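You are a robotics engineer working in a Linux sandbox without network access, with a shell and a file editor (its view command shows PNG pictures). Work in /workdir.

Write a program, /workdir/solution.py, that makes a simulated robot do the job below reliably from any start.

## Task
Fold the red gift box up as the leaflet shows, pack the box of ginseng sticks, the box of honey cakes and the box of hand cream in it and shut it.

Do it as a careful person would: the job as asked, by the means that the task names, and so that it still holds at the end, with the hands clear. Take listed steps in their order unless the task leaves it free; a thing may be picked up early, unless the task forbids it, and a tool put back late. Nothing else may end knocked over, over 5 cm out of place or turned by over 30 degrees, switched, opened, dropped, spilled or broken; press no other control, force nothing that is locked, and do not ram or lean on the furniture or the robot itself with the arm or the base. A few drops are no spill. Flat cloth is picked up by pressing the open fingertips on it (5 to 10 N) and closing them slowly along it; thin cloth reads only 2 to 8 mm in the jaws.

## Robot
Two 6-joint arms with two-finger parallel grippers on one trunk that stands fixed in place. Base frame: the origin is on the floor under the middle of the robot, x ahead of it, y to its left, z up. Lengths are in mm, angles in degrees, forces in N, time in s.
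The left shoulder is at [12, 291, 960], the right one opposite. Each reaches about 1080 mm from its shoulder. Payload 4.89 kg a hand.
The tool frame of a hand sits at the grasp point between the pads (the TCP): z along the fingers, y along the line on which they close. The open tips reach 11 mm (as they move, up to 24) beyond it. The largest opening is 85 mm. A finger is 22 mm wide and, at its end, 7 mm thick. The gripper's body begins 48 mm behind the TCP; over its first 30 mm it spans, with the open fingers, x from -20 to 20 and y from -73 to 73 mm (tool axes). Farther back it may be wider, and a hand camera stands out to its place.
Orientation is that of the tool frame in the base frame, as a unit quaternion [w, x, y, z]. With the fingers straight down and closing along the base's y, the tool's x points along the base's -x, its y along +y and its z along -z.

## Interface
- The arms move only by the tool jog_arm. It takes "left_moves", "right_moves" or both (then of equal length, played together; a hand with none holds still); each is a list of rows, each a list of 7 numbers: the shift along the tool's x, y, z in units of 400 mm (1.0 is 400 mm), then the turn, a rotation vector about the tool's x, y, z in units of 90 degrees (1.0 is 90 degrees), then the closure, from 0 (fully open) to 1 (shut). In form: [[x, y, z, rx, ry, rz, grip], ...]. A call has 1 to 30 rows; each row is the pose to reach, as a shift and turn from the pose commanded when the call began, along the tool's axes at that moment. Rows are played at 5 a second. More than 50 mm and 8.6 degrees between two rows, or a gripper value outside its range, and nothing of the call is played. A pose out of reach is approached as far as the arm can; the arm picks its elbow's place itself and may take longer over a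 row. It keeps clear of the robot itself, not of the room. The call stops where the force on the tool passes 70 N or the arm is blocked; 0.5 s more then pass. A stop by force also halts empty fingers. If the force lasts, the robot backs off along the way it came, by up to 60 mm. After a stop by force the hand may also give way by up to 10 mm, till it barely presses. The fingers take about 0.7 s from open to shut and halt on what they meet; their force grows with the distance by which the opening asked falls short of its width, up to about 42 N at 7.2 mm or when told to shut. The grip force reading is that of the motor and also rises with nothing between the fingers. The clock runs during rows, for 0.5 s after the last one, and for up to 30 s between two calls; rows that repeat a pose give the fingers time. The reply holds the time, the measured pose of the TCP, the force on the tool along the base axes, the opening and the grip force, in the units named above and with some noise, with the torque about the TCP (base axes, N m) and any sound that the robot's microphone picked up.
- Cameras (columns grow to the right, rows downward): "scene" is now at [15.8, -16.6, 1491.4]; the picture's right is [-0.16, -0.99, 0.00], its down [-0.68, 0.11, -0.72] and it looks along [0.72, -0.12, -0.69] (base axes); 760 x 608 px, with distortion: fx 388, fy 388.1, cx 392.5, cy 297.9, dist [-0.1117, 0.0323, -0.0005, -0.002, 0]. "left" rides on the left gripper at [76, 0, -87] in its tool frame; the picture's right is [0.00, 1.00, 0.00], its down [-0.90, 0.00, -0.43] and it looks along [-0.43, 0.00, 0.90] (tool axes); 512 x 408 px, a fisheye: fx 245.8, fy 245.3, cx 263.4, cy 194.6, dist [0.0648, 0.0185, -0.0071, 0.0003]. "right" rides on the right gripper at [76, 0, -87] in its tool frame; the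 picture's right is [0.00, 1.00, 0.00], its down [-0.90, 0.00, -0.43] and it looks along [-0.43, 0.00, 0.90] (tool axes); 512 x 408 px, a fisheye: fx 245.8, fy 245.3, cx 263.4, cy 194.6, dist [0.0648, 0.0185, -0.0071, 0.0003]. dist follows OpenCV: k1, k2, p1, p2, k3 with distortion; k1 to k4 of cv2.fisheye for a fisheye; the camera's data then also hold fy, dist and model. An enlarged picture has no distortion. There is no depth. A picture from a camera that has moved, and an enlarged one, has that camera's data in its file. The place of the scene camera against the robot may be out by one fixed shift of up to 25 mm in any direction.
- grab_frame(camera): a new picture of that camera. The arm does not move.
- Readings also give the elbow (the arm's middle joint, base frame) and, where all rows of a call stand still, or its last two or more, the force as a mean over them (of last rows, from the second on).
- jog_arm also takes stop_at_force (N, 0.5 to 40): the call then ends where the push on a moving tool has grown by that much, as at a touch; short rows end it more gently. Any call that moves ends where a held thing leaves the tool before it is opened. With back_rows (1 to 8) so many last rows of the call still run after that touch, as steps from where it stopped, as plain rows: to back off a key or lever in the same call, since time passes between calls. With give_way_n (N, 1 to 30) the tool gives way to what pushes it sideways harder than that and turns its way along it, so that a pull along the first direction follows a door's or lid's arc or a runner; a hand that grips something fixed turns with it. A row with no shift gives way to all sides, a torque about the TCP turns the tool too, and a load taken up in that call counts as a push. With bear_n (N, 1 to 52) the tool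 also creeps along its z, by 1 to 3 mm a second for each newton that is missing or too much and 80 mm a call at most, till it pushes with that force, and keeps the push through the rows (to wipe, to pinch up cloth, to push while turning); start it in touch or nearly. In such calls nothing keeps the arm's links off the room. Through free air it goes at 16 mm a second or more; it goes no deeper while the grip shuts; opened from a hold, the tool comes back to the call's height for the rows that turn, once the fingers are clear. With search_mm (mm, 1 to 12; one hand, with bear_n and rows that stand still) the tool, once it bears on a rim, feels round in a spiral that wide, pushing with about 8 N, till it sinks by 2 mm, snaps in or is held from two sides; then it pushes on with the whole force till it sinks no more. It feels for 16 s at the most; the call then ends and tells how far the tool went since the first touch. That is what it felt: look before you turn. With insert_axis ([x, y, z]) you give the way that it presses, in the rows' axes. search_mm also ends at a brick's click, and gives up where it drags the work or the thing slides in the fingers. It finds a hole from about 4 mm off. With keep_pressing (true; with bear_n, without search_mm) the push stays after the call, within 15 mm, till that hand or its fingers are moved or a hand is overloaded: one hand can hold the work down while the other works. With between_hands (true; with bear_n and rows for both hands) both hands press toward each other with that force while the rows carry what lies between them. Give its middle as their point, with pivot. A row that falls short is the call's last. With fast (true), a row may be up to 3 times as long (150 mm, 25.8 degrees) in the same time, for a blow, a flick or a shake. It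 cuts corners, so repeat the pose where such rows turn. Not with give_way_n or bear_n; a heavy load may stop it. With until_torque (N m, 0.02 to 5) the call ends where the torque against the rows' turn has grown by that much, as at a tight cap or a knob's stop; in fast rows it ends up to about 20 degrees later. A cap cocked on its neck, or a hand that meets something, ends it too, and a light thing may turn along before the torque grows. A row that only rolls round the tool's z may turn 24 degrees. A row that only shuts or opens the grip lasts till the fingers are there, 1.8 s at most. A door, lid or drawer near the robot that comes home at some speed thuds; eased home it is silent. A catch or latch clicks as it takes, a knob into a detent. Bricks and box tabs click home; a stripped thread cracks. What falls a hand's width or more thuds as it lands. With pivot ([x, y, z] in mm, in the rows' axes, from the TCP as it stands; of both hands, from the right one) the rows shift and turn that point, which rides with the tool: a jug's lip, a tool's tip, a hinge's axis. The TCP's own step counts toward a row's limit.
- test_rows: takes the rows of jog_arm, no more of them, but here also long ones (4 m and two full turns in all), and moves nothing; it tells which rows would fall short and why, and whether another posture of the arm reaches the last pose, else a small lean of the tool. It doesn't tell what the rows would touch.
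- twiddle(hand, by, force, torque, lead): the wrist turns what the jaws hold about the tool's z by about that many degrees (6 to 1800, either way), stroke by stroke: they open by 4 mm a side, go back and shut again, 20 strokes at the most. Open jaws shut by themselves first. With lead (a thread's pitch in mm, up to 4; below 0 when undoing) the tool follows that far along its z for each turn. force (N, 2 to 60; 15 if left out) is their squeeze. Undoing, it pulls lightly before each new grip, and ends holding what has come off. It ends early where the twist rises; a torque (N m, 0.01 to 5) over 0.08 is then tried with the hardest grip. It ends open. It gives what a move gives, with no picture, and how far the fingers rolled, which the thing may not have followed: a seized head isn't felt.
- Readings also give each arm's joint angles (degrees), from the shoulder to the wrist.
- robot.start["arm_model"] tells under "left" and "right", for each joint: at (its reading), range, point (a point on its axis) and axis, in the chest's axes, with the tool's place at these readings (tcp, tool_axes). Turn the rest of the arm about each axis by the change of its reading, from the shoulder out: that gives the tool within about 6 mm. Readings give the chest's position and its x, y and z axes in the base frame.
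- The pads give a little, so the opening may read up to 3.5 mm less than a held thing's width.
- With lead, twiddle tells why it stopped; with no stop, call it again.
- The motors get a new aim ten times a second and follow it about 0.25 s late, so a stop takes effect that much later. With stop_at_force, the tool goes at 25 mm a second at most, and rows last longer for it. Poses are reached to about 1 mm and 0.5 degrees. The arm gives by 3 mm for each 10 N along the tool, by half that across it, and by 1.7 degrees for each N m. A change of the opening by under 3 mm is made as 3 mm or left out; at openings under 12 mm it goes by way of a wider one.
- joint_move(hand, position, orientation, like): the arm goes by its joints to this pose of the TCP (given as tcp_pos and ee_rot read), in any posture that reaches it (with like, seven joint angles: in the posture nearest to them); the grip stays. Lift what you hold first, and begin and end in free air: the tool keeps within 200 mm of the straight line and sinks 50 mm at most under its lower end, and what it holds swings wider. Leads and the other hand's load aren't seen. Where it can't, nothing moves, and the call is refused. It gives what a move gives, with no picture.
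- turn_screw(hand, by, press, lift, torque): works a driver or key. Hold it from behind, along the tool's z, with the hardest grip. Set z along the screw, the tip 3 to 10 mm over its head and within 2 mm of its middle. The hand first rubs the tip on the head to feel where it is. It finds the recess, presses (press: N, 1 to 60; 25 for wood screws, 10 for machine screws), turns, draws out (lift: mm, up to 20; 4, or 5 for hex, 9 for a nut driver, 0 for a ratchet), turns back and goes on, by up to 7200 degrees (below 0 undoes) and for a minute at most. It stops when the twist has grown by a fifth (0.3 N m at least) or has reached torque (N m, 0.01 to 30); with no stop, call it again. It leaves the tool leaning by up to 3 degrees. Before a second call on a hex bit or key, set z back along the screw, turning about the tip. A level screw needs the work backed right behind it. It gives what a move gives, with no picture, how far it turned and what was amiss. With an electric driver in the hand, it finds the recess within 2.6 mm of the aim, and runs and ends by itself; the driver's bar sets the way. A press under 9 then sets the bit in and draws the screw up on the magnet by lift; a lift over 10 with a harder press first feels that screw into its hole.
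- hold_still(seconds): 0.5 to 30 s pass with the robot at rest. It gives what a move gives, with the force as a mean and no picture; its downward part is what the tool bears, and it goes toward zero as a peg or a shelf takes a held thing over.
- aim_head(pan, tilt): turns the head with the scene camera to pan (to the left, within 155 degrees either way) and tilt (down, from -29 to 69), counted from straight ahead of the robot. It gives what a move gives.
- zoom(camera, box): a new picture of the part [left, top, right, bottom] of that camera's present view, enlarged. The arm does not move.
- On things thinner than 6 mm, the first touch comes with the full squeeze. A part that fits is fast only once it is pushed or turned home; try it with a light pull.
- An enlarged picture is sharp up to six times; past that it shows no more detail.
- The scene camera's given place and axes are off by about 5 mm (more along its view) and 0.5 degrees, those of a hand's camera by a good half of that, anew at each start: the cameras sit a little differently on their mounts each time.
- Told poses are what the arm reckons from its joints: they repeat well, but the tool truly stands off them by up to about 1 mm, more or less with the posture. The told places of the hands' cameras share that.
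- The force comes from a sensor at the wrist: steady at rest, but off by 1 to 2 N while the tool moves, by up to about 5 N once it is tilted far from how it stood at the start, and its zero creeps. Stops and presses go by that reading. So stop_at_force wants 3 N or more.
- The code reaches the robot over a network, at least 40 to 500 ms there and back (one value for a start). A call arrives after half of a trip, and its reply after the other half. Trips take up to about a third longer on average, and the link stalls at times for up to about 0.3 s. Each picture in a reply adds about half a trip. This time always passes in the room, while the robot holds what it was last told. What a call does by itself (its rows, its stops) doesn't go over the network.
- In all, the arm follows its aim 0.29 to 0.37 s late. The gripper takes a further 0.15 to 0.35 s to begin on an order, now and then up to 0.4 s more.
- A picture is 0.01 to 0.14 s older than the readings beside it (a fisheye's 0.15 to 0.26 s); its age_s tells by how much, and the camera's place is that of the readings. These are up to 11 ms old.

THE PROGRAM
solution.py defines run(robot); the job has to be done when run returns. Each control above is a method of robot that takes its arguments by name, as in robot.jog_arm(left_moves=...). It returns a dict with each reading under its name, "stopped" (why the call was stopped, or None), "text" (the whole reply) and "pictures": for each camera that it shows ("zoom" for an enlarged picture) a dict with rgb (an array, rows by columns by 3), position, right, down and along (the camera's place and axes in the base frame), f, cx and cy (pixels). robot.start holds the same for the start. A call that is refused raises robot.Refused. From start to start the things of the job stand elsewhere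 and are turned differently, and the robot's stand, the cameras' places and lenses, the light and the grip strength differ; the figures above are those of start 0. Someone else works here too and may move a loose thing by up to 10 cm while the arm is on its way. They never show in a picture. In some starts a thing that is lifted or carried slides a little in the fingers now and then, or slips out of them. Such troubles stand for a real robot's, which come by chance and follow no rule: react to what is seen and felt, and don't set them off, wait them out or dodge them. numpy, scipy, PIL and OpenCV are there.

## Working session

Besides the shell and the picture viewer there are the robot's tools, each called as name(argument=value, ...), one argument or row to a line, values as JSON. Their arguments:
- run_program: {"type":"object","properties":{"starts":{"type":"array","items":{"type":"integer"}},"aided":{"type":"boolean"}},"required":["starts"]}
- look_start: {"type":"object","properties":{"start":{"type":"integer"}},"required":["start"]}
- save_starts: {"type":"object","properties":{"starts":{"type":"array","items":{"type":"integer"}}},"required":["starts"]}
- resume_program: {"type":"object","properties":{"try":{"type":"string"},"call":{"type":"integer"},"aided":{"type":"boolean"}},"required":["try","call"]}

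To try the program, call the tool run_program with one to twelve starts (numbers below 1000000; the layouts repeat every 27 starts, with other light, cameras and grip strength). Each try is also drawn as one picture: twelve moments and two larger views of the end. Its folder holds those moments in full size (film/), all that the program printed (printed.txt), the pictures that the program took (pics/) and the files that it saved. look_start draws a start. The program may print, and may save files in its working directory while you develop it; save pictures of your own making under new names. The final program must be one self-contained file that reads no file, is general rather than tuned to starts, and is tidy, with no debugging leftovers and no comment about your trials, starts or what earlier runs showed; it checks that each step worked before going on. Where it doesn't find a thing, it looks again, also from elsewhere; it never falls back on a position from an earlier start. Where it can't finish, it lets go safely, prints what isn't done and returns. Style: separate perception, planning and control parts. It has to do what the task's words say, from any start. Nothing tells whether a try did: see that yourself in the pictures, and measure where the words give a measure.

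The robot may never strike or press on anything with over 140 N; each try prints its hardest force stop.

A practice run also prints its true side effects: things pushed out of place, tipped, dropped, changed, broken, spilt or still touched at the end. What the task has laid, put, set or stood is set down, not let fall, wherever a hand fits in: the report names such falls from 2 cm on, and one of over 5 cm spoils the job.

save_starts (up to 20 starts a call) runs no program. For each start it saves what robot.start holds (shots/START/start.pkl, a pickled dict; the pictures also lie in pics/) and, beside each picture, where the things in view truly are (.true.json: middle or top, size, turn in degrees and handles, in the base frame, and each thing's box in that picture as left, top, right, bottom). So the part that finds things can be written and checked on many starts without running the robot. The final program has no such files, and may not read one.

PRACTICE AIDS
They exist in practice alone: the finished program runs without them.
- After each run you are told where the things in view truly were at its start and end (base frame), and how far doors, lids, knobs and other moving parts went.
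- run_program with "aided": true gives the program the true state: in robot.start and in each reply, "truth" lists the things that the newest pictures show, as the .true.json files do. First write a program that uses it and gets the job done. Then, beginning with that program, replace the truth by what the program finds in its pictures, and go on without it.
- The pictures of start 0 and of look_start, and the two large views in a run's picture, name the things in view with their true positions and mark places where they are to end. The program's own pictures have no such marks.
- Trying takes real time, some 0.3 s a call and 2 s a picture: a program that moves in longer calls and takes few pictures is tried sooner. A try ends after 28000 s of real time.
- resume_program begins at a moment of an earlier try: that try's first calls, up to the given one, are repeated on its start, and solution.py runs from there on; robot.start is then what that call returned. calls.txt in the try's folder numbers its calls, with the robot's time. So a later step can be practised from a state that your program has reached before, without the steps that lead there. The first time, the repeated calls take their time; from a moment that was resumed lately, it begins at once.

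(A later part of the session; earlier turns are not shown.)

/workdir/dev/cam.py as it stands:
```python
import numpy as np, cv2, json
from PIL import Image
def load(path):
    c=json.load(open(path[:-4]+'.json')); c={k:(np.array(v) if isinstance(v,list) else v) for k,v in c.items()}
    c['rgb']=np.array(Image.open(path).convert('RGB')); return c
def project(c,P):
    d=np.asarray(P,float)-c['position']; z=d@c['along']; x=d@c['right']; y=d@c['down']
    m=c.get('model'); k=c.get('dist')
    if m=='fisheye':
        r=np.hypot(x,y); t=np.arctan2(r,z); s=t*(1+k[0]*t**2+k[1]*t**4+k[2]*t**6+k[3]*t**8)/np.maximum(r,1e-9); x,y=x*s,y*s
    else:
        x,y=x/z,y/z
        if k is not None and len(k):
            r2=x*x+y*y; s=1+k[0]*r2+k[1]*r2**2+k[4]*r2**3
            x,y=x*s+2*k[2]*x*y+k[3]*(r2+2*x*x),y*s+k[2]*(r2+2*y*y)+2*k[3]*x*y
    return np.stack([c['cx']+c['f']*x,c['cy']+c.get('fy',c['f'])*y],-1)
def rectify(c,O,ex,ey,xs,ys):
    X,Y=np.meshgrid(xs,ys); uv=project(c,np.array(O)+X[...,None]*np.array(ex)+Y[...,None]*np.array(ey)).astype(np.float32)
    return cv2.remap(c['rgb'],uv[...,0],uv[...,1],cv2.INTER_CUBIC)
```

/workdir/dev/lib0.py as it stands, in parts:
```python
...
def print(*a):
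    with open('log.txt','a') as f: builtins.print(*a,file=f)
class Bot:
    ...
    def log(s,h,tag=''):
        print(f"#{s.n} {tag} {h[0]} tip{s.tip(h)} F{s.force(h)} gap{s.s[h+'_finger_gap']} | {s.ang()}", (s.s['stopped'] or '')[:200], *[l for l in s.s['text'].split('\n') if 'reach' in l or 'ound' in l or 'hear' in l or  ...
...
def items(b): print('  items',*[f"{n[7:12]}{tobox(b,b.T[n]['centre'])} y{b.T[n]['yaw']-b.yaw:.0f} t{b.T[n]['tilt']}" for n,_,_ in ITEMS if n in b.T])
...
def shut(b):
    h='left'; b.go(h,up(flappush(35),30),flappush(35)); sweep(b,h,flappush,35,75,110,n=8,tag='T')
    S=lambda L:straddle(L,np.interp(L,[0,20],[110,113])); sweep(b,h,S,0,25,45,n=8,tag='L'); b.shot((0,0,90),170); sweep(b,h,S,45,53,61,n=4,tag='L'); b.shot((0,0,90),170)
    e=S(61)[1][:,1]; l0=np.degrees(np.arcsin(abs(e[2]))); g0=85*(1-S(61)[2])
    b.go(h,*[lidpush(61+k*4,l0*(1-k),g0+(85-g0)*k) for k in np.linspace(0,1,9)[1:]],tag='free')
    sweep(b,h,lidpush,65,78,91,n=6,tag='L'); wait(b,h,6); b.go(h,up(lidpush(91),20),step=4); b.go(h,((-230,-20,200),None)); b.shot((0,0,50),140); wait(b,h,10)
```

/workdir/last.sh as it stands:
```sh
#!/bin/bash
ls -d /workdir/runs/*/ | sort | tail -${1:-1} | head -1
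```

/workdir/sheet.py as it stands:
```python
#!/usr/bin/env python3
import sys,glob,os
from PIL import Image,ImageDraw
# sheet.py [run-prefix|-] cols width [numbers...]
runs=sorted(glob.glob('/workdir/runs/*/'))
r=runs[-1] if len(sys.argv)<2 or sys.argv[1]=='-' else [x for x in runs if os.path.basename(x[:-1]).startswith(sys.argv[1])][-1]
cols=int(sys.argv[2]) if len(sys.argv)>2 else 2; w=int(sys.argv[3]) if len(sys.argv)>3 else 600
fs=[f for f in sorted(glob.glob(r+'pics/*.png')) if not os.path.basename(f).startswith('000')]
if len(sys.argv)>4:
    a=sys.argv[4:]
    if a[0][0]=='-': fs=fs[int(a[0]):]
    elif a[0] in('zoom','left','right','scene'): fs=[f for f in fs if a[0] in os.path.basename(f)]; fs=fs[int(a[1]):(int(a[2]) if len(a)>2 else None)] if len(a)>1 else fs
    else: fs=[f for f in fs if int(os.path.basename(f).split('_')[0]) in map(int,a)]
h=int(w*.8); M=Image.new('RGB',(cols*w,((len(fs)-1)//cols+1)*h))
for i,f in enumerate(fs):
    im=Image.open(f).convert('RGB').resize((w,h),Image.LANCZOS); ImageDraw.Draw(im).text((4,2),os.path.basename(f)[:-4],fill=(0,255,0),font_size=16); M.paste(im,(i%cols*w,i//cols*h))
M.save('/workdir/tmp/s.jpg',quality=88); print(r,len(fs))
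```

resume_program(
  try="035_start0",
  call=269,
  aided=true,
)

```text
start 0: the program ran to its end; ended at 741 s after 68 calls; force stops 0; side effects: none; picture: runs/036_start0/film.png
truly, at the start (base frame, mm): red gift box middle [716.0, -73.0, 726.0], turned -13.0 degrees; box of ginseng sticks middle [931.0, -406.0, 737.0], turned -40.0 degrees; red gift box inside top [717.0, -69.0, 728.0], turned -13.0 degrees; box of honey cakes middle [991.0, -335.0, 737.0], turned -40.0 degrees; box of hand cream middle [1050.0, -265.0, 737.0], turned -40.0 degrees; red gift box front wall middle [695.0, -167.0, 726.0], turned to 0.0 degrees (shut 90.0, open 0.0); red gift box left back ear middle [620.0, 47.0, 726.0], turned to 0.0 degrees (shut 90.0, open 0.0); red gift box left lid wing middle [647.0, 139.0, 726.0], turned to 0.0 degrees (shut 90.0, open 0.0); red gift box left front ear middle [577.0, -138.0, 726.0], turned to -0.0 degrees (shut 90.0, open 0.0); red gift box left wall top middle [544.0, -33.0, 726.0], turned to 0.0 degrees (shut 90.0, open 0.0); red gift box left inner wall middle [505.0, -24.0, 726.0], turned to 0.0 degrees (shut 90.0, open 0.0); red gift box left outer wall middle [584.0, -43.0, 726.0], turned to -0.0 degrees (shut 90.0, open 0.0); red gift box right front ear middle [813.0, -193.0, 726.0], turned to -0.0 degrees (shut 90.0, open 0.0); red gift box back wall middle [738.0, 21.0, 726.0], turned to -0.0 degrees (shut 90.0, open 0.0); red gift box lid middle [760.0, 113.0, 726.0], turned to -0.0 degrees (shut 90.0, open 0.0); red gift box tuck flap middle [780.0, 202.0, 726.0], turned to -0.0 degrees (shut 90.0, open 0.0)
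truly, at the end (base frame, mm): red gift box middle [580.0, 61.0, 726.0], turned -88.0 degrees; box of ginseng sticks middle [579.0, 66.0, 736.0], turned -86.0 degrees; red gift box inside top [584.0, 61.0, 728.0], turned -88.0 degrees; box of honey cakes middle [578.0, 64.0, 753.0], turned -87.0 degrees; box of hand cream middle [577.0, 63.0, 770.0], turned -87.0 degrees; red gift box right wall top middle [584.0, -34.0, 802.0], turned to 90.1 degrees (shut 90.0, open 0.0); red gift box left wall top middle [577.0, 156.0, 801.0], turned to 91.9 degrees (shut 90.0, open 0.0); red gift box right front ear middle [551.0, -35.0, 763.0], turned to 89.5 degrees (shut 90.0, open 0.0); red gift box right outer wall middle [584.0, -37.0, 764.0], turned to 89.6 degrees (shut 90.0, open 0.0); red gift box right lid wing middle [584.0, -23.0, 773.0], turned to 96.0 degrees (shut 90.0, open 0.0); red gift box right inner wall middle [583.0, -30.0, 765.0], turned to 89.4 degrees (shut 90.0, open 0.0); red gift box left outer wall middle [577.0, 160.0, 764.0], turned to 89.6 degrees (shut 90.0, open 0.0); red gift box left lid wing middle [578.0, 145.0, 773.0], turned to 95.9 degrees (shut 90.0, open 0.0); red gift box left front ear middle [544.0, 155.0, 763.0], turned to 89.5 degrees (shut 90.0, open 0.0); red gift box left inner wall middle [577.0, 152.0, 764.0], turned to 87.5 degrees (shut 90.0, open 0.0); red gift box right back ear middle [615.0, -33.0, 762.0], turned to 89.5 degrees (shut 90.0, open 0.0)
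truly, parts that move: red gift box front wall turns from 90 (shut) to 0 (open) degrees: 0 at the start, 0 to 89.6 on the way, 89.3 at the end; red gift box left back ear turns from 90 (shut) to 0 (open) degrees: 0 at the start, 0 to 0 on the way, 0 at the end; red gift box left lid wing turns from 90 (shut) to 0 (open) degrees: 0 at the start, 0 to 162 on the way, 95.9 at the end; red gift box left front ear turns from 90 (shut) to 0 (open) degrees: -0 at the start, -0 to 89.7 on the way, 89.5 at the end; red gift box left wall top turns from 90 (shut) to 0 (open) degrees: 0 at the start, 0 to 93.4 on the way, 91.9 at the end; red gift box left inner wall turns from 90 (shut) to 0 (open) degrees: 0 at the start, 0 to 87.5 on the way, 87.5 at the end; red gift box left outer wall turns from 90 (shut) to 0 (open) degrees: -0 at the start, -0 to 90.1 on the way, 89.6 at the end; red gift box right front ear turns from 90 (shut) to 0 (open) degrees: -0 at the start, -0 to 89.5 on the way, 89.5 at the end
```

```bash
cd /workdir && cat > lg.sh <<'EOF'
#!/bin/bash
sed -E 's/ (B|F|lbe|lfe|rbe|rfe|li|ri|lo|ro|lt|rt)=-?[0-9]+//g' $(/workdir/last.sh)/log.txt | cut -c1-230
EOF
chmod +x lg.sh; ./lg.sh; ./sheet.py - 3 420 zoom -6; tail -1 $(./last.sh)/calls.txt
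```

```text
#7 pinch l tip[-95.2 -25.7  59.9] F[-1.2 -2.1  8.5] gap9.6 | lw=1 rw=3 box[0. 0. 2.] y0 t0 
#10 w30 r tip[129.3  71.5 128.8] F[ 0.   0.2 -0.9] gap57.2 | lw=1 rw=21 box[0. 0. 2.] y0 t0 
#11 w90 r tip[ 94.2  39.5 128.6] F[-0.  -0.1  0. ] gap50.0 | lw=1 rw=89 box[0. 1. 2.] y0 t0 
#12 w130 r tip[ 63.1  41.1 129.6] F[-0.8 -1.2 -0.1] gap39.6 | lw=1 rw=128 box[0. 1. 1.] y0 t0 
#13 w163 r tip[ 47.7  51.8 129.4] F[-0.4 -1.  -0.5] gap16.8 | lw=1 rw=162 box[-1.  1.  1.] y0 t0 
#14 wait r tip[ 47.4  52.  129.5] F[-1.5 -0.8 -0.5] gap16.8 | lw=1 rw=162 box[-1.  1.  1.] y0 t0 
#16 w84 r tip[ 99.5  43.8 129.3] F[-2.4 -1.8  0.1] gap52.8 | lw=1 rw=96 box[-1.  1.  1.] y0 t0 
#17 off r tip[259.9 -19.9 169.7] F[-0.4 -1.3 -0.4] gap52.8 | lw=1 rw=96 box[-1.  1.  2.] y0 t0 
#25 pinch r tip[ 94.5 -27.1  59.8] F[-0.3 -1.4  6.4] gap9.6 | lw=1 rw=96 box[-1.  1.  1.] y0 t0 
#28 w30 l tip[-129.4   72.8  129.9] F[-1.6  0.7  0. ] gap56.4 | lw=18 rw=96 box[0. 0. 2.] y0 t0 
#29 w90 l tip[-94.6  40.2 129.4] F[-1.3  0.   0. ] gap50.0 | lw=88 rw=96 box[0. 0. 2.] y0 t0 
#30 w130 l tip[-63.8  41.9 129.4] F[-1.9 -0.9  0.8] gap40.0 | lw=129 rw=96 box[0. 1. 1.] y0 t0 
#31 w163 l tip[-47.3  52.6 129.2] F[-2.  -1.2  0.4] gap16.8 | lw=162 rw=96 box[1. 1. 1.] y0 t0 
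#32 wait l tip[-47.3  52.7 129.2] F[-1.5 -0.6  0.4] gap16.8 | lw=162 rw=96 box[1. 1. 1.] y0 t0 
#34 w84 l tip[-99.6  43.5 129.4] F[ 0.4 -1.   0.1] gap52.8 | lw=96 rw=96 box[0. 1. 2.] y0 t0 
#35 off l tip[-260.5  -19.7  170.8] F[-0.1 -0.3  0.3] gap52.8 | lw=96 rw=96 box[0. 1. 1.] y0 t0 
#38 fork l tip[-25.   59.2 225.1] F[-0.6 -0.2  0.6] gap6.8 | lw=96 rw=96 box[0. 1. 1.] y0 t0 
#39 T30 l tip[-25.1  41.5 223.6] F[-0.9 -2.2  4.9] gap8.8 | lw=96 L=5 rw=96 T=14 box[0. 1. 1.] y0 t0 
#40 T84 l tip[-25.9  23.6 197.2] F[ 0.7 -1.6  2.2] gap7.2 | lw=96 L=8 rw=96 T=68 box[0. 1. 2.] y0 t0 stopped in row 12 (left hand): the held thing left the tool; the commanded pose is now the measured one
#41 wait l tip[-25.9  23.9 196.7] F[-0.4 -1.3  2.3] gap6.8 | lw=96 L=8 rw=96 T=68 box[0. 1. 1.] y0 t0 
#43 T42 l tip[-24.4  37.3 215.2] F[-0.5 -0.5  0.1] gap6.8 | lw=96 L=2 rw=96 T=36 box[0. 1. 2.] y0 t0 
#46 off l tip[-24.9  -1.1 257. ] F[-0.3 -0.5 -0.2] gap35.6 | lw=96 L=2 rw=96 T=36 box[0. 1. 2.] y0 t0 
calls 50
#52 T75 l tip[  0.2  61.4 204.1] F[-0.1  0.   3.2] gap80.8 | lw=96 L=9 rw=96 T=47 box[0. 0. 1.] y0 t0 
#53 T110 l tip[  0.3  44.7 172.1] F[-1.4 -2.1  8.2] gap63.6 | lw=96 L=12 rw=96 T=100 box[0. 0. 1.] y0 t0 
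#54 L25 l tip[  0.3   3.8 146.1] F[-1.4 -2.5  5.6] gap51.6 | lw=96 L=33 rw=96 T=112 box[0. 0. 1.] y0 t0 
#55 L45 l tip[  0.2 -16.1 122.3] F[-0.9 -0.1  2.9] gap52.0 | lw=96 L=42 rw=96 T=112 box[0. 1. 1.] y0 t0 
#57 L53 l tip[  0.2 -22.  112.2] F[ 1.1 -0.5  2.2] gap51.6 | lw=96 L=50 rw=96 T=112 box[0. 0. 1.] y0 t0 
#58 L61 l tip[ -0.2 -26.4 100. ] F[ 1.  -0.9  3.2] gap52.0 | lw=96 L=59 rw=96 T=111 box[0. 1. 1.] y0 t0 
#60 free l tip[  0.4 -48.1 109.4] F[-0.9  0.7  3.8] gap85.2 | lw=96 L=60 rw=96 T=106 box[-0.1 -2.   1. ] y0 t0 
#61 L78 l tip[  0.2 -53.7  94. ] F[-0.  -0.1  3.5] gap85.6 | lw=96 L=74 rw=96 T=102 box[-0.1 -2.   1. ] y0 t0 
#62 L91 l tip[  0.1 -55.6  76.9] F[-0.3 -1.1  3. ] gap85.6 | lw=96 L=89 rw=96 T=91 box[-0.1 -2.   1. ] y0 t0 
#63 wait l tip[  0.1 -55.7  76.7] F[-0.2 -1.1  2.5] gap85.6 | lw=96 L=89 rw=96 T=91 box[-0.1 -2.   1. ] y0 t0 
#67 wait l tip[-229.6  -19.1  199.5] F[ 0.2 -0.2  0.3] gap85.2 | lw=96 rw=96 box[-0.1 -2.   1. ] y0 t0 
/workdir/runs/036_start0/ 6
337 741.4 s hold_still
```

View /workdir/tmp/s.jpg

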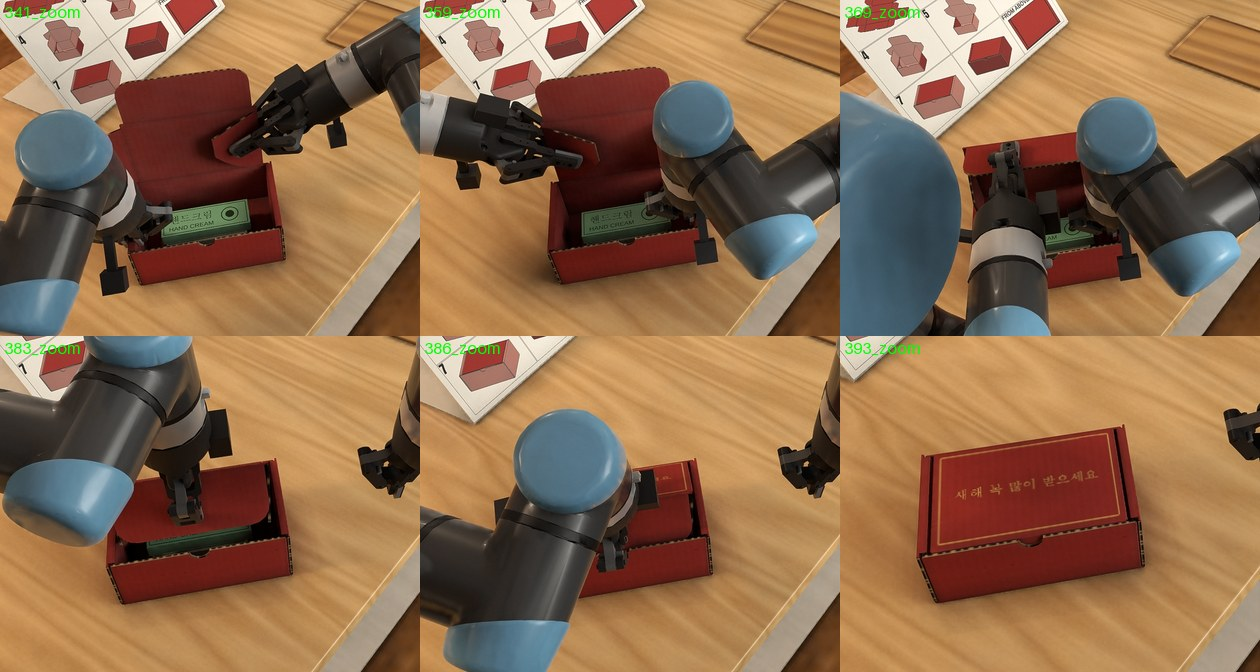

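```bash
cd /workdir
ls runs/036_start0/film; python3 -c "
from PIL import Image
im=Image.open('runs/036_start0/film.png'); print(im.size)"
```

```text
00_527s.png
01_556s.png
02_569s.png
03_569s.png
04_579s.png
05_604s.png
06_628s.png
07_665s.png
08_695s.png
09_695s.png
10_741s.png
11_741s.png
(1280, 1000)
```

View /workdir/runs/036_start0/film.png

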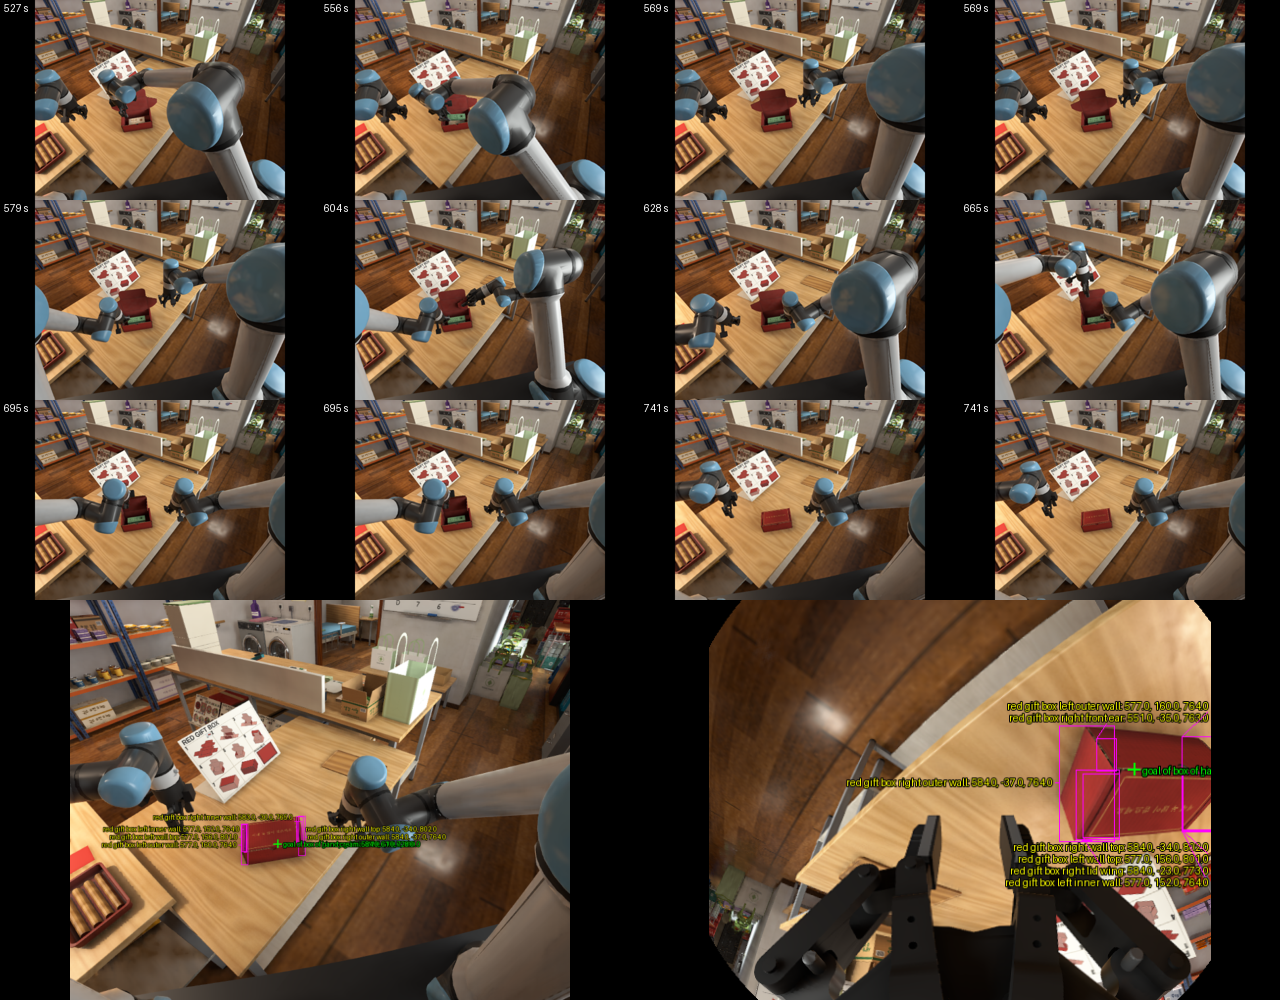

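```bash
cd /workdir && python3 - <<'EOF'
import pickle,json,numpy as np
np.set_printoptions(precision=2,suppress=True,linewidth=200)
for n in range(27):
    st=pickle.load(open(f'shots/{n}/start.pkl','rb')); T={t['name']:t for t in json.load(open(f'shots/{n}/pics/000_scene.true.json'))['things']}; b=T['red gift box']
    s=st['pictures']['scene']
    print(n,b['centre'],b['yaw'],b['size'][0],np.round(st['left_tcp_pos']),np.round(st['right_tcp_pos']),st['left_ee_rot'][2],st['right_ee_rot'][2],st['head pan, tilt'],round(s['f']),round(st['pictures']['left']['f']))
print(st.keys()); print({k:v for k,v in s.items() if k!='rgb'})
print(open('runs/036_start0/pics/393_zoom.json').read()); print(open('runs/036_start0/pics/'+sorted(f for f in __import__('os').listdir('runs/036_start0/pics') if 'scene.json' in f)[-1]).read())
print(st['arm_model']['right'])
EOF
```

```text
0 [716.0, -73.0, 726.0] -13.0 196.0 [ 553.   93. 1058.] [ 634. -396.  964.] 1.0 1.0 [-9.3, 43.5] 388 246
1 [694.0, -106.0, 726.0] -43.0 196.0 [ 652.  127. 1008.] [ 566. -452. 1064.] 1.0 1.0 [-10.2, 43.7] 340 246
2 [718.0, -179.0, 726.0] -15.0 196.0 [ 641.   83. 1010.] [ 544. -453. 1058.] 1.0 1.0 [-6.7, 37.5] 433 246
3 [642.0, -115.0, 726.0] -50.0 196.0 [ 558.   55. 1043.] [ 542. -378. 1028.] 1.0 1.0 [-9.2, 45.5] 328 246
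4 [730.0, -154.0, 726.0] -49.0 196.0 [ 555.   82. 1054.] [ 535. -413.  975.] 1.0 1.0 [-30.4, 36.1] 361 246
5 [680.0, -145.0, 726.0] -20.0 196.0 [ 597.   47. 1008.] [ 577. -419. 1023.] 1.0 1.0 [-7.1, 44.6] 362 246
6 [663.0, -153.0, 726.0] -33.0 196.0 [630.  45. 992.] [ 531. -413. 1057.] 1.0 1.0 [-8.3, 45.4] 390 246
7 [693.0, -179.0, 726.0] -47.0 196.0 [641.  -2. 987.] [ 534. -459. 1058.] 1.0 1.0 [-19.0, 44.3] 416 246
8 [764.0, -132.0, 726.0] -16.0 196.0 [ 595.  136. 1038.] [ 505. -344. 1063.] 1.0 1.0 [-15.4, 50.2] 450 246
9 [746.0, -85.0, 726.0] -25.0 196.0 [644.  57. 972.] [ 500. -386.  979.] 1.0 1.0 [-11.7, 44.0] 436 246
10 [681.0, -91.0, 726.0] -13.0 196.0 [ 555.   83. 1021.] [ 543. -470. 1030.] 1.0 1.0 [-14.7, 45.5] 356 246
11 [758.0, -101.0, 726.0] -20.0 196.0 [ 559.   40. 1022.] [ 641. -419.  972.] 1.0 1.0 [-6.3, 43.7] 325 246
12 [687.0, -126.0, 726.0] -29.0 196.0 [631.  39. 987.] [ 512. -470.  959.] 1.0 1.0 [-8.3, 44.9] 353 246
13 [645.0, -133.0, 726.0] -34.0 196.0 [607.  92. 979.] [ 517. -471. 1023.] 1.0 1.0 [-9.9, 45.7] 428 246
14 [732.0, -121.0, 726.0] -28.0 196.0 [ 558.   51. 1024.] [ 540. -463. 1057.] 1.0 1.0 [-15.8, 45.4] 382 246
15 [673.0, -152.0, 726.0] -63.0 196.0 [ 592.  116. 1062.] [ 594. -548. 1045.] 1.0 1.0 [-17.8, 45.6] 424 246
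16 [728.0, -38.0, 726.0] -21.0 196.0 [551. 104. 971.] [ 619. -499. 1017.] 1.0 1.0 [-20.5, 42.8] 357 246
17 [703.0, -174.0, 726.0] -71.0 196.0 [ 559.   35. 1068.] [ 503. -380. 1008.] 1.0 1.0 [-9.8, 43.5] 369 246
18 [692.0, -157.0, 726.0] -58.0 196.0 [ 558.   57. 1042.] [ 480. -406. 1056.] 1.0 1.0 [-12.4, 43.2] 417 246
19 [688.0, -168.0, 726.0] -60.0 196.0 [654.  46. 978.] [ 500. -350. 1032.] 1.0 1.0 [-13.2, 43.7] 390 246
20 [773.0, -127.0, 726.0] -9.0 196.0 [ 557.   62. 1054.] [ 638. -454. 1003.] 1.0 1.0 [-14.9, 42.9] 374 246
21 [706.0, -192.0, 726.0] -67.0 196.0 [ 560.   20. 1067.] [ 543. -536. 1038.] 1.0 1.0 [-17.5, 43.0] 440 246
22 [668.0, -80.0, 726.0] -45.0 196.0 [646.  33. 964.] [ 478. -451. 1038.] 1.0 1.0 [-16.2, 45.1] 342 246
23 [683.0, -105.0, 726.0] -19.0 196.0 [654. 147. 985.] [ 507. -480. 1049.] 1.0 1.0 [-9.2, 39.6] 410 246
24 [716.0, -84.0, 726.0] -20.0 196.0 [ 558.   48. 1057.] [ 518. -321.  980.] 1.0 1.0 [-11.9, 44.2] 407 246
25 [665.0, -160.0, 726.0] -52.0 196.0 [552. 101. 964.] [ 574. -458. 1053.] 1.0 1.0 [-9.2, 44.7] 336 246
26 [712.0, -175.0, 726.0] -56.0 196.0 [596. 108. 973.] [ 481. -370. 1057.] 1.0 1.0 [-15.1, 41.7] 389 246
dict_keys(['stopped', 'text', 'time_s', 'left_tcp_pos', 'left_ee_rot', 'left_contact_force', 'left_moment', 'left_finger_gap', 'left_gripper_force', 'left_joint angles', 'left_elbow', 'right_tcp_pos', 'right_ee_rot', 'right_contact_force', 'right_moment', 'right_finger_gap', 'right_gripper_force', 'right_joint angles', 'right_elbow', 'chest position', 'chest axes', 'head pan, tilt', 'pictures', 'arm_model'])
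{'position': array([  15.5,  -27.5, 1494.8]), 'right': array([-0.26, -0.97,  0.  ]), 'down': array([-0.64,  0.17, -0.75]), 'along': array([ 0.72, -0.2 , -0.67]), 'f': 388.9, 'cx': 392.5, 'cy': 297.9, 'fy': 389.0, 'dist': array([-0.11,  0.03, -0.  , -0.  ,  0.  ]), 'model': 'radial', 'age_s': 0.031}
{"position": [15.8, -16.6, 1491.4], "right": [-0.1616, -0.9869, 0.0], "down": [-0.6799, 0.1113, -0.7248], "along": [0.7152, -0.1171, -0.689], "f": 1632.1, "cx": 700.7, "cy": 33.6, "age_s": 0.044}
{"position": [15.8, -16.6, 1491.4], "right": [-0.1616, -0.9868, 0.0], "down": [-0.6799, 0.1114, -0.7248], "along": [0.7152, -0.1172, -0.689], "f": 388.0, "cx": 392.5, "cy": 297.9, "fy": 388.1, "dist": [-0.1117, 0.0323, -0.0005, -0.002, 0], "model": "radial", "age_s": 0.031}
{'at': [-11.64, -11.16, 0.0, 112.63, 101.54, 90.04, -11.64], 'range': [[-170.0, 170.0], [-95.0, 112.0], [0.0, 0.0], [2.0, 164.0], [-66.0, 273.0], [-170.0, 170.0], [-175.0, 175.0]], 'point': [[60.0, -420.0, 0.0], [87.9, -284.8, 0.0], [87.9, -284.8, 0.0], [-19.1, -396.5, 417.0], [357.1, -474.1, 339.0], [382.8, -349.7, 339.0], [480.8, -370.0, 239.1]], 'axis': [[0.0, 0.0, 1.0], [0.2018, 0.9794, 0.0], [0.0, 0.0, 0.0], [0.2018, 0.9794, 0.0], [-0.2018, -0.9794, 0.0], [-0.9794, 0.2018, -0.001], [0.0008, -0.0009, -1.0]], 'slides': [False, False, False, False, False, False, False], 'tcp': [480.9, -370.1, 97.0], 'tool_axes': [[-1.0, 0.0001, -0.0008], [0.0001, 1.0, -0.0009], [0.0008, -0.0009, -1.0]]}
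```

```bash
cd /workdir && for r in 020 030 031; do echo == $r; awk '/^def run\(/{p=1} p' runs/${r}_start0/solution.py; done; sed -E 's/ (lw|rw)=-?[0-9]+//g' runs/030_start0/log.txt | cut -c1-150 | head -60; head -14 runs/020_start0/log.txt | cut -c1-140; stat -c '%y %n' runs/03[0-6]_start0/solution.py runs/03[0-6]_start0/film.png | sort | cut -c12-19,36-
```

```text
== 020
def run(robot):
    b=Bot(robot); b.grab('scene'); b.frame(); precrease(b)
    w=wingpose(2.5,180); b.go('right',((200,-60,150),None),up(w,100))
    letgo(b,'left',80); hold(b,'left',(-20,-112),tool(-90),60,12,via=80)
    b.shot((0,100,20),220); b.grab('right')
    print([ (n,t['centre']) for n,t in b.T.items() if 'wing' in n or 'flap' in n])
== 030
def run(robot):
    b=Bot(robot); b.grab('scene'); b.frame(); backfirst(b); frontwall(b); print('calls',b.n); backwall(b); print('calls',b.n); b.grab('scene'); b.frame(False); ears(b,1)
    letgo(b,'left',130); b.go('left',((-220,-30,150),tool(-90))); shold(b,-1); ears(b,-1); b.shot((0,0,50),200); print('calls',b.n)
    sidewall(b,-1); print(b.n)
== 031
def run(robot):
    b=Bot(robot); b.grab('scene'); b.frame(False); erect(b,-1); sidewall(b,-1); print('calls',b.n); seat(b,-1); print(b.s['text']); b.go('left',((-95,-8,130),None),((-220,-20,150),None)); b.shot((-60,0,50),140); b.log('left')
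#9 hold l tip[ -20.4 -111.9    2.6] F[ 0.1  0.1 11.3] gap60.8 | B=-1 F=6 box[-0. -3.  8.] y0 t6 
#10 under r tip[117.5 196.6  27. ] F[-1.1  0.   3.2] gap51.2 | B=-1 F=6 box[-0. -3.  8.] y0 t6 
#18 hold l tip[-3.1  1.8  8.5] F[-7.5  1.  20.6] gap85.2 | B=4 F=11 L=1 box[-0. -4.  1.] y0 t0 
#20 a20 r tip[ 91.4 181.2  70.3] F[-1.2  0.7 -2.5] gap51.6 | B=15 F=11 L=6 box[-0. -3.  1.] y0 t0 
#21 a102 r tip[ 99.   10.7 119.8] F[-2.   0.9  1.5] gap51.6 | B=96 F=11 L=7 box[-0. -3.  1.] y0 t0 
#22 wait r tip[ 99.1  10.9 119.8] F[-1.4  1.1  0.9] gap51.6 | B=97 F=11 L=6 box[-0. -3.  1.] y0 t0 
#23 a42 r tip[ 90.7 146.1 110.3] F[-2.4 -0.7  0.5] gap51.2 | B=47 F=11 L=1 box[-0. -4.  1.] y0 t0 
#24 off r tip[181.7 146.2 129.8] F[-2.4 -0.3  0.5] gap51.2 | B=47 F=11 L=1 box[-0. -4.  1.] y0 t0 
#31 hold l tip[-49.7  29.2   1.6] F[-1.  -1.8 25.5] gap72.8 | B=47 F=11 L=1 box[-0. -4.  1.] y0 t0 
#33 under r tip[  56.5 -111.9   19.8] F[-2.  -1.   0.3] gap31.6 | B=47 F=16 L=1 box[0. 1. 1.] y0 t0 
#34 f96 r tip[ 62.4 -42.6  69.9] F[-2.5 -3.5 -1.2] gap29.2 | B=47 F=93 L=1 box[1. 1. 1.] y1 t0 
#35 f155 r tip[61.4  7.1 43.3] F[  0.5 -10.8  12.3] gap29.6 | B=47 F=147 lfe=-27 L=1 rfe=-27 box[1. 2. 1.] y1 t0 
#36 wait r tip[61.2  9.  40.6] F[-0.4 -6.9  7. ] gap29.6 | B=47 F=150 lfe=-41 L=1 rfe=-41 box[1. 2. 1.] y1 t0 
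#37 f78 r tip[ 65.3 -49.4  75.8] F[-2.3  0.2  0.9] gap54.4 | B=47 F=89 lfe=-21 L=1 rfe=-21 box[1. 2. 1.] y1 t0 
#38 off r tip[215.6 -49.7 165.6] F[-2.1  0.1  0.6] gap54.4 | B=47 F=89 lfe=-21 L=1 rfe=-21 box[1. 2. 1.] y1 t0 
calls 38
#39  l tip[-50.8  31.1   3.5] F[0.3 0.3 0. ] gap80.0 | B=46 F=89 lfe=-21 L=1 rfe=-21 box[2. 1. 2.] y1 t0 stopped in row 3 (left hand): the held thing 
#44 hold l tip[-195.1    0.5    4.4] F[ 1.6 -2.4 26. ] gap86.0 | F=89 lfe=-21 rfe=-21 box[2. 1. 2.] y1 t0 
#46 behind r tip[122.2 168.4  64.5] F[-1.8 -0.7  0. ] gap0.0 | B=46 lfe=-21 L=1 box[0. 0. 2.] y0 t0 
#47 a100 r tip[ 95.2  52.1 121.8] F[-1.   0.6  0.5] gap0.0 | lfe=-21 li=1 lt=-1 L=3 box[0. 0. 2.] y0 t0 
#48 a136 r tip[61.8 23.6 52.4] F[-0.2  0.   1.7] gap0.0 | B=133 lfe=-21 li=1 lt=-1 L=2 rfe=-21 box[0. 0. 2.] y0 t0 
#49 a157 r tip[58.2 11.6 40.3] F[ 9.1  8.2 18.2] gap0.0 | B=146 F=89 lbe=-18 li=1 lt=-1 L=1 rbe=-18 rfe=-21 box[-0.1 -2.   1. ] y-1 t0 
#50 wait r tip[56.6  8.9 35.9] F[5.1 4.5 9.7] gap0.0 | B=150 F=81 lbe=-35 li=1 lt=-1 L=-1 rbe=-35 rfe=-21 box[-0.1 -2.   1. ] y-1 t0 
#52 a136 r tip[61.7 23.7 51.7] F[-1.5 -0.3  0.1] gap0.0 | B=132 lbe=-17 lfe=-21 li=1 lt=-1 rbe=-17 rfe=-21 box[-0.1 -2.   2. ] y-1 t0 
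#53 a100 r tip[ 95.4  51.2 121.4] F[-2.5 -0.2  0.3] gap0.0 | B=98 lbe=-17 lfe=-21 li=1 lt=-1 rbe=-17 box[-0.1 -2.   2. ] y-1 t0 
#54 a78 r tip[119.   98.2 121. ] F[-2.1 -1.   0.3] gap0.0 | lbe=-17 lfe=-21 li=1 lt=-1 rbe=-17 box[-0.1 -2.   2. ] y-1 t0 
#55 off r tip[209.4  97.7 150.8] F[-1.9 -0.4  0. ] gap0.0 | B=89 F=81 lbe=-17 lfe=-21 li=1 lt=-1 rbe=-17 box[-0.1 -2.   2. ] y-1 t0 
calls 55
#58 ear90 r tip[100.5 -22.1  16.6] F[ 0.2 -1.5 -0.2] gap0.0 | F=88 lbe=-17 lfe=-21 li=1 lt=-1 rbe=-17 rfe=87 box[0. 2. 2.] y1 t0 
#59 ear154 r tip[ 67.4 -30.9  15.9] F[-0.8  0.5 -0.2] gap0.0 | B=89 F=83 lbe=-17 lfe=-21 li=1 lt=-1 rbe=-17 rfe=152 box[0. 2. 2.] y1 t0 
#60 wait r tip[ 67.2 -30.9  16.1] F[-1.2  0.2  0. ] gap0.0 | B=89 F=82 lbe=-17 lfe=-21 li=1 lt=-1 rbe=-17 rfe=151 box[0. 2. 2.] y1 t0 
#61 ear76 r tip[110.2 -25.3  16. ] F[-2.5 -0.2  0.3] gap0.0 | F=82 lbe=-17 lfe=-21 li=1 lt=-1 rbe=-17 rfe=89 box[0. 2. 2.] y1 t0 
#62 off r tip[200.7 -26.1  85.8] F[-2.2 -0.6 -0.2] gap0.0 | lbe=-17 lfe=-21 li=1 lt=-1 rbe=-17 rfe=89 box[0. 2. 2.] y1 t0 
#64 ear90 r tip[101.1  25.   16.3] F[-0.7 -1.1 -0.1] gap0.0 | lbe=-17 lfe=-21 li=1 lt=-1 rbe=86 rfe=89 box[0. 2. 2.] y1 t0 
#65 ear154 r tip[67.9 34.1 15.4] F[-0.4 -1.2  1.2] gap0.0 | B=82 lbe=-17 lfe=-21 li=1 lt=-1 rbe=145 rfe=89 box[0. 2. 2.] y1 t0 
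#66 wait r tip[67.6 34.  15.5] F[-1.  -1.2  1.1] gap0.0 | B=81 lbe=-17 lfe=-21 li=1 lt=-1 rbe=145 rfe=89 box[0. 2. 2.] y1 t0 
#67 ear76 r tip[110.4  27.7  16.4] F[-1.8 -1.  -0.1] gap0.0 | lbe=-17 lfe=-21 li=1 lt=-1 rbe=86 rfe=89 box[0. 2. 2.] y1 t0 
#68 off r tip[200.9  27.1  85.7] F[-2.  -0.8 -0.1] gap0.0 | lbe=-17 lfe=-21 li=1 lt=-1 rbe=86 rfe=89 box[0. 2. 2.] y1 t0 
#69  l tip[-196.9    0.2    7.7] F[-0.7  0.1  0.6] gap82.8 | lbe=-17 lfe=-21 li=1 lt=-1 rbe=86 rfe=89 box[0. 2. 1.] y1 t0 stopped in row 3 (left hand)
#76 hold r tip[89.6  0.9  2.7] F[-1.3 -1.4 27.9] gap56.4 | B=80 F=82 li=1 rbe=86 rfe=89 box[0. 2. 1.] y1 t0 
#79 ear90 l tip[-102.3  -22.7   16.4] F[-1.1 -0.5  0.6] gap0.0 | B=80 F=89 lbe=-17 lfe=85 li=1 lt=-1 rbe=86 rfe=89 box[0. 0. 1.] y0 t0 
#80 ear154 l tip[-68.8 -32.2  16.6] F[-1.1  0.5  0.6] gap0.0 | B=80 F=84 lbe=-17 lfe=148 li=1 lt=-1 rbe=86 rfe=89 box[0. 0. 1.] y0 t0 
#81 wait l tip[-68.6 -31.9  16.8] F[-1.   0.4  0.7] gap0.0 | B=80 F=83 lbe=-17 lfe=147 li=1 lt=-1 rbe=86 rfe=89 box[0. 0. 1.] y0 t0 
#82 ear76 l tip[-111.6  -26.    16.4] F[ 0.4 -0.7  0.4] gap0.0 | B=80 F=82 lbe=-17 lfe=86 li=1 lt=-1 rbe=86 rfe=89 box[0. 0. 1.] y0 t0 
#83 off l tip[-201.4  -25.8   86.7] F[-0.1 -0.6  0.6] gap0.0 | B=80 F=82 lfe=86 li=1 lt=-1 rbe=86 rfe=89 box[0. 0. 1.] y0 t0 
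#85 ear90 l tip[-101.7   24.3   16.6] F[-1.1 -0.2  0.6] gap0.0 | B=89 F=82 lbe=86 lfe=86 li=1 lt=-1 rbe=86 rfe=89 box[0. 0. 1.] y0 t0 
#86 ear154 l tip[-68.4  32.9  16.2] F[-1.6 -0.7  0.7] gap0.0 | B=80 F=82 lbe=148 lfe=86 lt=-1 rbe=86 rfe=89 box[0. 0. 1.] y0 t0 
#87 wait l tip[-67.9  33.1  16.6] F[-1.3 -1.   0.4] gap0.0 | B=80 F=82 lbe=148 lfe=86 lt=-1 rbe=86 rfe=89 box[0. 0. 1.] y0 t0 
#88 ear76 l tip[-111.    27.4   16.9] F[ 0.3 -0.6  0.5] gap0.0 | B=79 F=82 lbe=87 lfe=86 li=1 lt=-1 rbe=86 rfe=89 box[0. 0. 1.] y0 t0 
#89 off l tip[-200.9   27.3   86.4] F[-0.  -0.7  0.2] gap0.0 | B=79 F=82 lbe=87 li=1 lt=-1 rbe=86 rfe=89 box[0. 0. 1.] y0 t0 
calls 90
#93 push3.2 l tip[-234.6    0.5    2.5] F[-4.7 -0.1  4.9] gap36.4 | B=79 F=82 lfe=86 li=1 lt=-1 rbe=86 rfe=89 box[0. 0. 1.] y0 t0 
#94 push5.5 l tip[-234.     0.5    2.1] F[-9.9 -0.9  4.9] gap36.8 | B=79 F=82 lfe=86 lt=-1 rbe=86 rfe=89 box[0. 0. 1.] y0 t0 
#95 lift l tip[-216.5   -0.6   64.4] F[-0.6 -0.1 -0.1] gap36.0 | B=79 F=82 lfe=86 li=17 lo=11 lt=8 rbe=86 rfe=89 box[0. 0. 1.] y0 t0 
#96 ramp l tip[-199.7   -1.    55.1] F[-1.4 -0.6  0.2] gap36.0 | B=79 F=82 lbe=87 lfe=86 li=17 lo=13 lt=9 rbe=86 rfe=89 box[0. 0. 1.] y0 t0 
#97 up45 l tip[-174.6   -0.6  103.2] F[-1.  -1.1  0.1] gap36.0 | B=79 F=82 lfe=86 li=16 lo=36 lt=8 rbe=86 rfe=89 box[0. 0. 1.] y0 t0 
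#98 up100 l tip[-60.2   0.4 133.3] F[-1.8 -0.3  0.2] gap36.0 | B=79 F=82 lfe=90 li=17 lo=90 lt=9 rbe=86 rfe=89 box[0. 0. 1.] y0 t0 
#100 free l tip[-230.7   -0.4  131.9] F[-0.  -0.3  0.1] gap35.6 | B=79 F=82 li=9 lt=2 rbe=86 rfe=89 box[0. 0. 1.] y0 t0 
#101 behind l tip[-229.1    3.4   51.1] F[-0.6 -0.1  0.3] gap70.8 | B=79 F=82 lfe=86 li=9 lo=42 lt=2 rbe=86 rfe=89 box[0. 0. 1.] y0 t0 
#102 up l tip[-117.3    3.1  104.5] F[-1.7 -0.4  0.1] gap70.8 | B=79 F=82 lbe=90 lfe=90 li=12 lo=90 lt=5 rbe=86 rfe=89 box[0. 0. 1.] y0 t0 
#5 hold l tip[15.7 21.5  4.7] F[-1.1 -2.4 27.9] gap85.6 |  box[ 0.  -0.3  1. ] y0 t0 
#8 push5.6 r tip[  26.  -114.8    2.6] F[-0.  -7.1  4.1] gap37.2 |  box[ 0.  -0.3  1. ] y0 t0 
#9 push9.6 r tip[  26.  -113.4    2.5] F[  0.3 -13.3   3. ] gap38.0 |  box[0.  0.7 1. ] y0 t0 
#10 a21 r tip[  26.  -108.9   25.6] F[  0.1 -12.1  -0.4] gap38.0 | F=18 box[0.  1.7 1. ] y0 t0 
#11 a42 r tip[ 26.1 -96.3  48.7] F[  2.4 -12.7   5.2] gap38.0 | F=38 box[0.  1.7 1. ] y0 t0 
#12 free r tip[  26.3 -124.    89.6] F[-0.7 -0.2 -0.2] gap36.4 | F=16 box[0.  1.7 1. ] y0 t0 
#19 hold l tip[ -19.1 -111.4    2.2] F[-0.6 -2.4 14. ] gap60.8 | B=-1 F=6 box[-0.  -1.3  8. ] y0 t6 
[('right lid wing', [772.0, -52.0, 753.0])]
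00:00:00 runs/030_start0/film.png
00:00:00 runs/031_start0/film.png
00:00:00 runs/032_start0/film.png
00:00:00 runs/033_start0/film.png
00:00:00 runs/034_start0/film.png
00:00:00 runs/035_start0/film.png
00:00:00 runs/036_start0/film.png
20:18:17 runs/030_start0/solution.py
20:32:34 runs/031_start0/solution.py
20:49:36 runs/032_start0/solution.py
21:00:52 runs/033_start0/solution.py
21:05:29 runs/034_start0/solution.py
21:09:29 runs/035_start0/solution.py
21:16:43 runs/036_start0/solution.py
```

```bash
cd /workdir && cat > tmp/col.py <<'EOF'
import sys; sys.path.insert(0,'dev')
from cam import *
np.set_printoptions(precision=2,suppress=True,linewidth=220)
def R(y): y=np.radians(y); return np.array([[np.cos(y),-np.sin(y),0],[np.sin(y),np.cos(y),0],[0,0,1]])
def samp(c,P):
    uv=project(c,P).round().astype(int); h,w=c['rgb'].shape[:2]; ok=(uv[:,0]>0)&(uv[:,0]<w)&(uv[:,1]>0)&(uv[:,1]<h)
    return np.median(c['rgb'][uv[ok,1],uv[ok,0]],0) if ok.sum()>3 else np.ones(3)*np.nan
g=lambda a,b,z:np.array([(x,y,z) for x in np.linspace(-a,a,9) for y in np.linspace(-b,b,7)])
for n in range(27):
    T={t['name']:t for t in json.load(open(f'shots/{n}/pics/000_scene.true.json'))['things']}; b=T['red gift box']
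    for cam in('scene','right'):
        c=load(f'shots/{n}/pics/000_{cam}.png'); w=samp(c,g(40,40,0)+(1000,-120,725) if cam=='scene' else g(30,30,0)+(870,-300,725)); o=f'{n:2d} {cam[0]} wood{w.astype(int)}'
        lc=lambda v:np.array([np.log(v[0]/v[1]*w[1]/w[0]),np.log(v[2]/v[1]*w[1]/w[2]),v[1]/w[1]])
        o+=f" card{lc(samp(c,g(90,50,2)@R(b['yaw']).T+b['centre']))}"
        for k in('box of ginseng sticks','box of honey cakes','box of hand cream'):
            t=T[k]; o+=f" {k[7:10]}{lc(samp(c,g(35,8,8)@R(t['yaw']).T+t['centre']))}"
        if n%2==(cam=='scene') or n in(3,13): print(o)
EOF
python3 tmp/col.py 2>/dev/null
```

```text
 0 r wood[218 184 123] card[0.69 0.27 0.39] gin[ 0.04 -0.56  0.98] hon[-0.17  0.28  1.3 ] han[-0.46  0.15  0.96]
 1 s wood[255 213 146] card[0.74 0.21 0.39] gin[ 0.15 -0.67  0.82] hon[-0.17  0.23  1.19] han[-0.42  0.04  0.97]
 2 r wood[226 221 184] card[0.84 0.13 0.35] gin[ 0.03 -0.29  0.98] hon[-0.06  0.19  1.06] han[-0.1   0.11  1.06]
 3 s wood[255 234 171] card[0.76 0.19 0.38] gin[ 0.02 -0.4   0.98] hon[-0.09  0.29  1.09] han[-0.3   0.07  1.06]
 3 r wood[240 240 215] card[0.78 0.   0.44] gin[ 0.08 -0.24  0.91] hon[-0.    0.13  0.99] han[-0.06  0.05  0.98]
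 4 r wood[233  92  78] card[-0.02 -0.01  0.87] gin[-0.68 -0.62  2.15] hon[-0.93  0.12  2.76] han[-0.78  0.11  0.39]
 5 s wood[214 172 125] card[0.7  0.25 0.36] gin[-0.01 -0.48  1.02] hon[-0.2   0.3   1.26] han[-0.46  0.1   1.09]
 6 r wood[251 129 116] card[ 0.22 -0.02  0.67] gin[-0.66 -0.27  1.97] hon[-0.67  0.11  1.98] han[-0.67  0.1   1.98]
 7 s wood[193 145  96] card[0.68 0.29 0.42] gin[-0.06 -0.44  1.14] hon[-0.25  0.34  1.4 ] han[-0.53  0.13  1.17]
 8 r wood[255 254 191] card[0.81 0.13 0.44] gin[ 0.06 -0.48  0.94] hon[-0.    0.28  1.  ] han[-0.1   0.07  1.  ]
 9 s wood[218 173 124] card[0.68 0.29 0.37] gin[ 0.03 -0.61  0.99] hon[-0.19  0.25  1.38] han[-0.54  0.11  1.05]
10 r wood[255 254 210] card[0.86 0.09 0.39] gin[ 0.01 -0.18  0.99] hon[-0.    0.19  1.  ] han[-0.07  0.06  1.  ]
11 s wood[222 163 111] card[0.62 0.26 0.47] gin[ 0.01 -0.61  1.01] hon[-0.25  0.27  1.48] han[-0.56  0.11  1.12]
12 r wood[243 246 234] card[ 0.82 -0.02  0.41] gin[0.11 0.05 0.24] hon[0.09 0.09 0.21] han[0.05 0.13 0.21]
13 s wood[247 171 114] card[0.72 0.19 0.33] gin[ 0.08 -0.65  0.87] hon[-0.2   0.15  1.26] han[-0.5   0.04  0.99]
13 r wood[255 255 231] card[ 0.89 -0.04  0.36] gin[ 0.07 -0.42  0.93] hon[0.   0.09 1.  ] han[-0.03 -0.    0.99]
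14 r wood[255 240 171] card[0.82 0.2  0.41] gin[-0.05 -0.19  1.05] hon[-0.06  0.34  1.06] han[-0.22  0.09  1.05]
15 s wood[214 165 117] card[0.69 0.22 0.36] gin[ 0.04 -0.64  1.02] hon[-0.2   0.23  1.38] han[-0.52  0.08  1.12]
16 r wood[107  93  87] card[ 0.68 -0.11  1.2 ] gin[-0.14  0.04  2.74] hon[-0.14  0.06  2.74] han[-0.15 -0.08  2.73]
17 s wood[176  76  69] card[0.04 0.02 0.92] gin[-0.56 -0.85  2.04] hon[-0.78 -0.    2.93] han[-1.17 -0.14  2.25]
18 r wood[222 214 183] card[ 0.91 -0.02  0.35] gin[ 0.2  -0.51  0.8 ] hon[-0.02  0.12  1.01] han[ 0.01 -0.13  0.3 ]
19 s wood[173  72  65] card[ 0.14 -0.05  0.71] gin[-0.74 -0.08  0.75] hon[-0.53 -0.34  1.36] han[-0.53 -0.37  1.32]
20 r wood[91 82 76] card[ 0.75 -0.04  1.1 ] gin[-0.03 -0.45  2.61] hon[-0.1   0.06  2.87] han[-0.23 -0.13  2.74]
21 s wood[147  55  46] card[0.   0.04 0.96] gin[-0.65 -0.84  2.27] hon[-0.88 -0.01  3.35] han[-1.19 -0.14  2.49]
22 r wood[244 248 221] card[0.77 0.03 0.45] gin[ 0.06 -0.29  0.96] hon[0.04 0.12 0.29] han[0.03 0.15 0.26]
23 s wood[233 175 121] card[0.71 0.18 0.37] gin[ 0.05 -0.67  0.94] hon[-0.17  0.18  1.28] han[-0.48  0.04  0.96]
24 r wood[255 204 140] card[0.66 0.23 0.36] gin[ 0.18 -0.03  0.24] hon[-0.14  0.29  0.17] han[-0.17  0.35  0.17]
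25 s wood[255 216 165] card[0.67 0.25 0.42] gin[ 0.04 -0.5   0.95] hon[-0.16  0.25  1.18] han[-0.24  0.03  0.8 ]
26 r wood[255 235 189] card[0.78 0.07 0.4 ] gin[-0.03 -0.5   1.03] hon[-0.08  0.21  1.09] han[-0.13  0.07  1.09]
```

```bash
cd /workdir && python3 - <<'EOF'
from PIL import Image
fs=[f'shots/{n}/pics/000_{c}.png' for n,c in ((13,'right'),(10,'right'),(8,'right'),(13,'left'),(10,'left'),(3,'left'))]
M=Image.new('RGB',(3*400,2*320))
for i,f in enumerate(fs): M.paste(Image.open(f).convert('RGB').resize((400,320)),(i%3*400,i//3*320))
M.save('tmp/s.jpg',quality=88)
EOF
```

```text
(no output)
```

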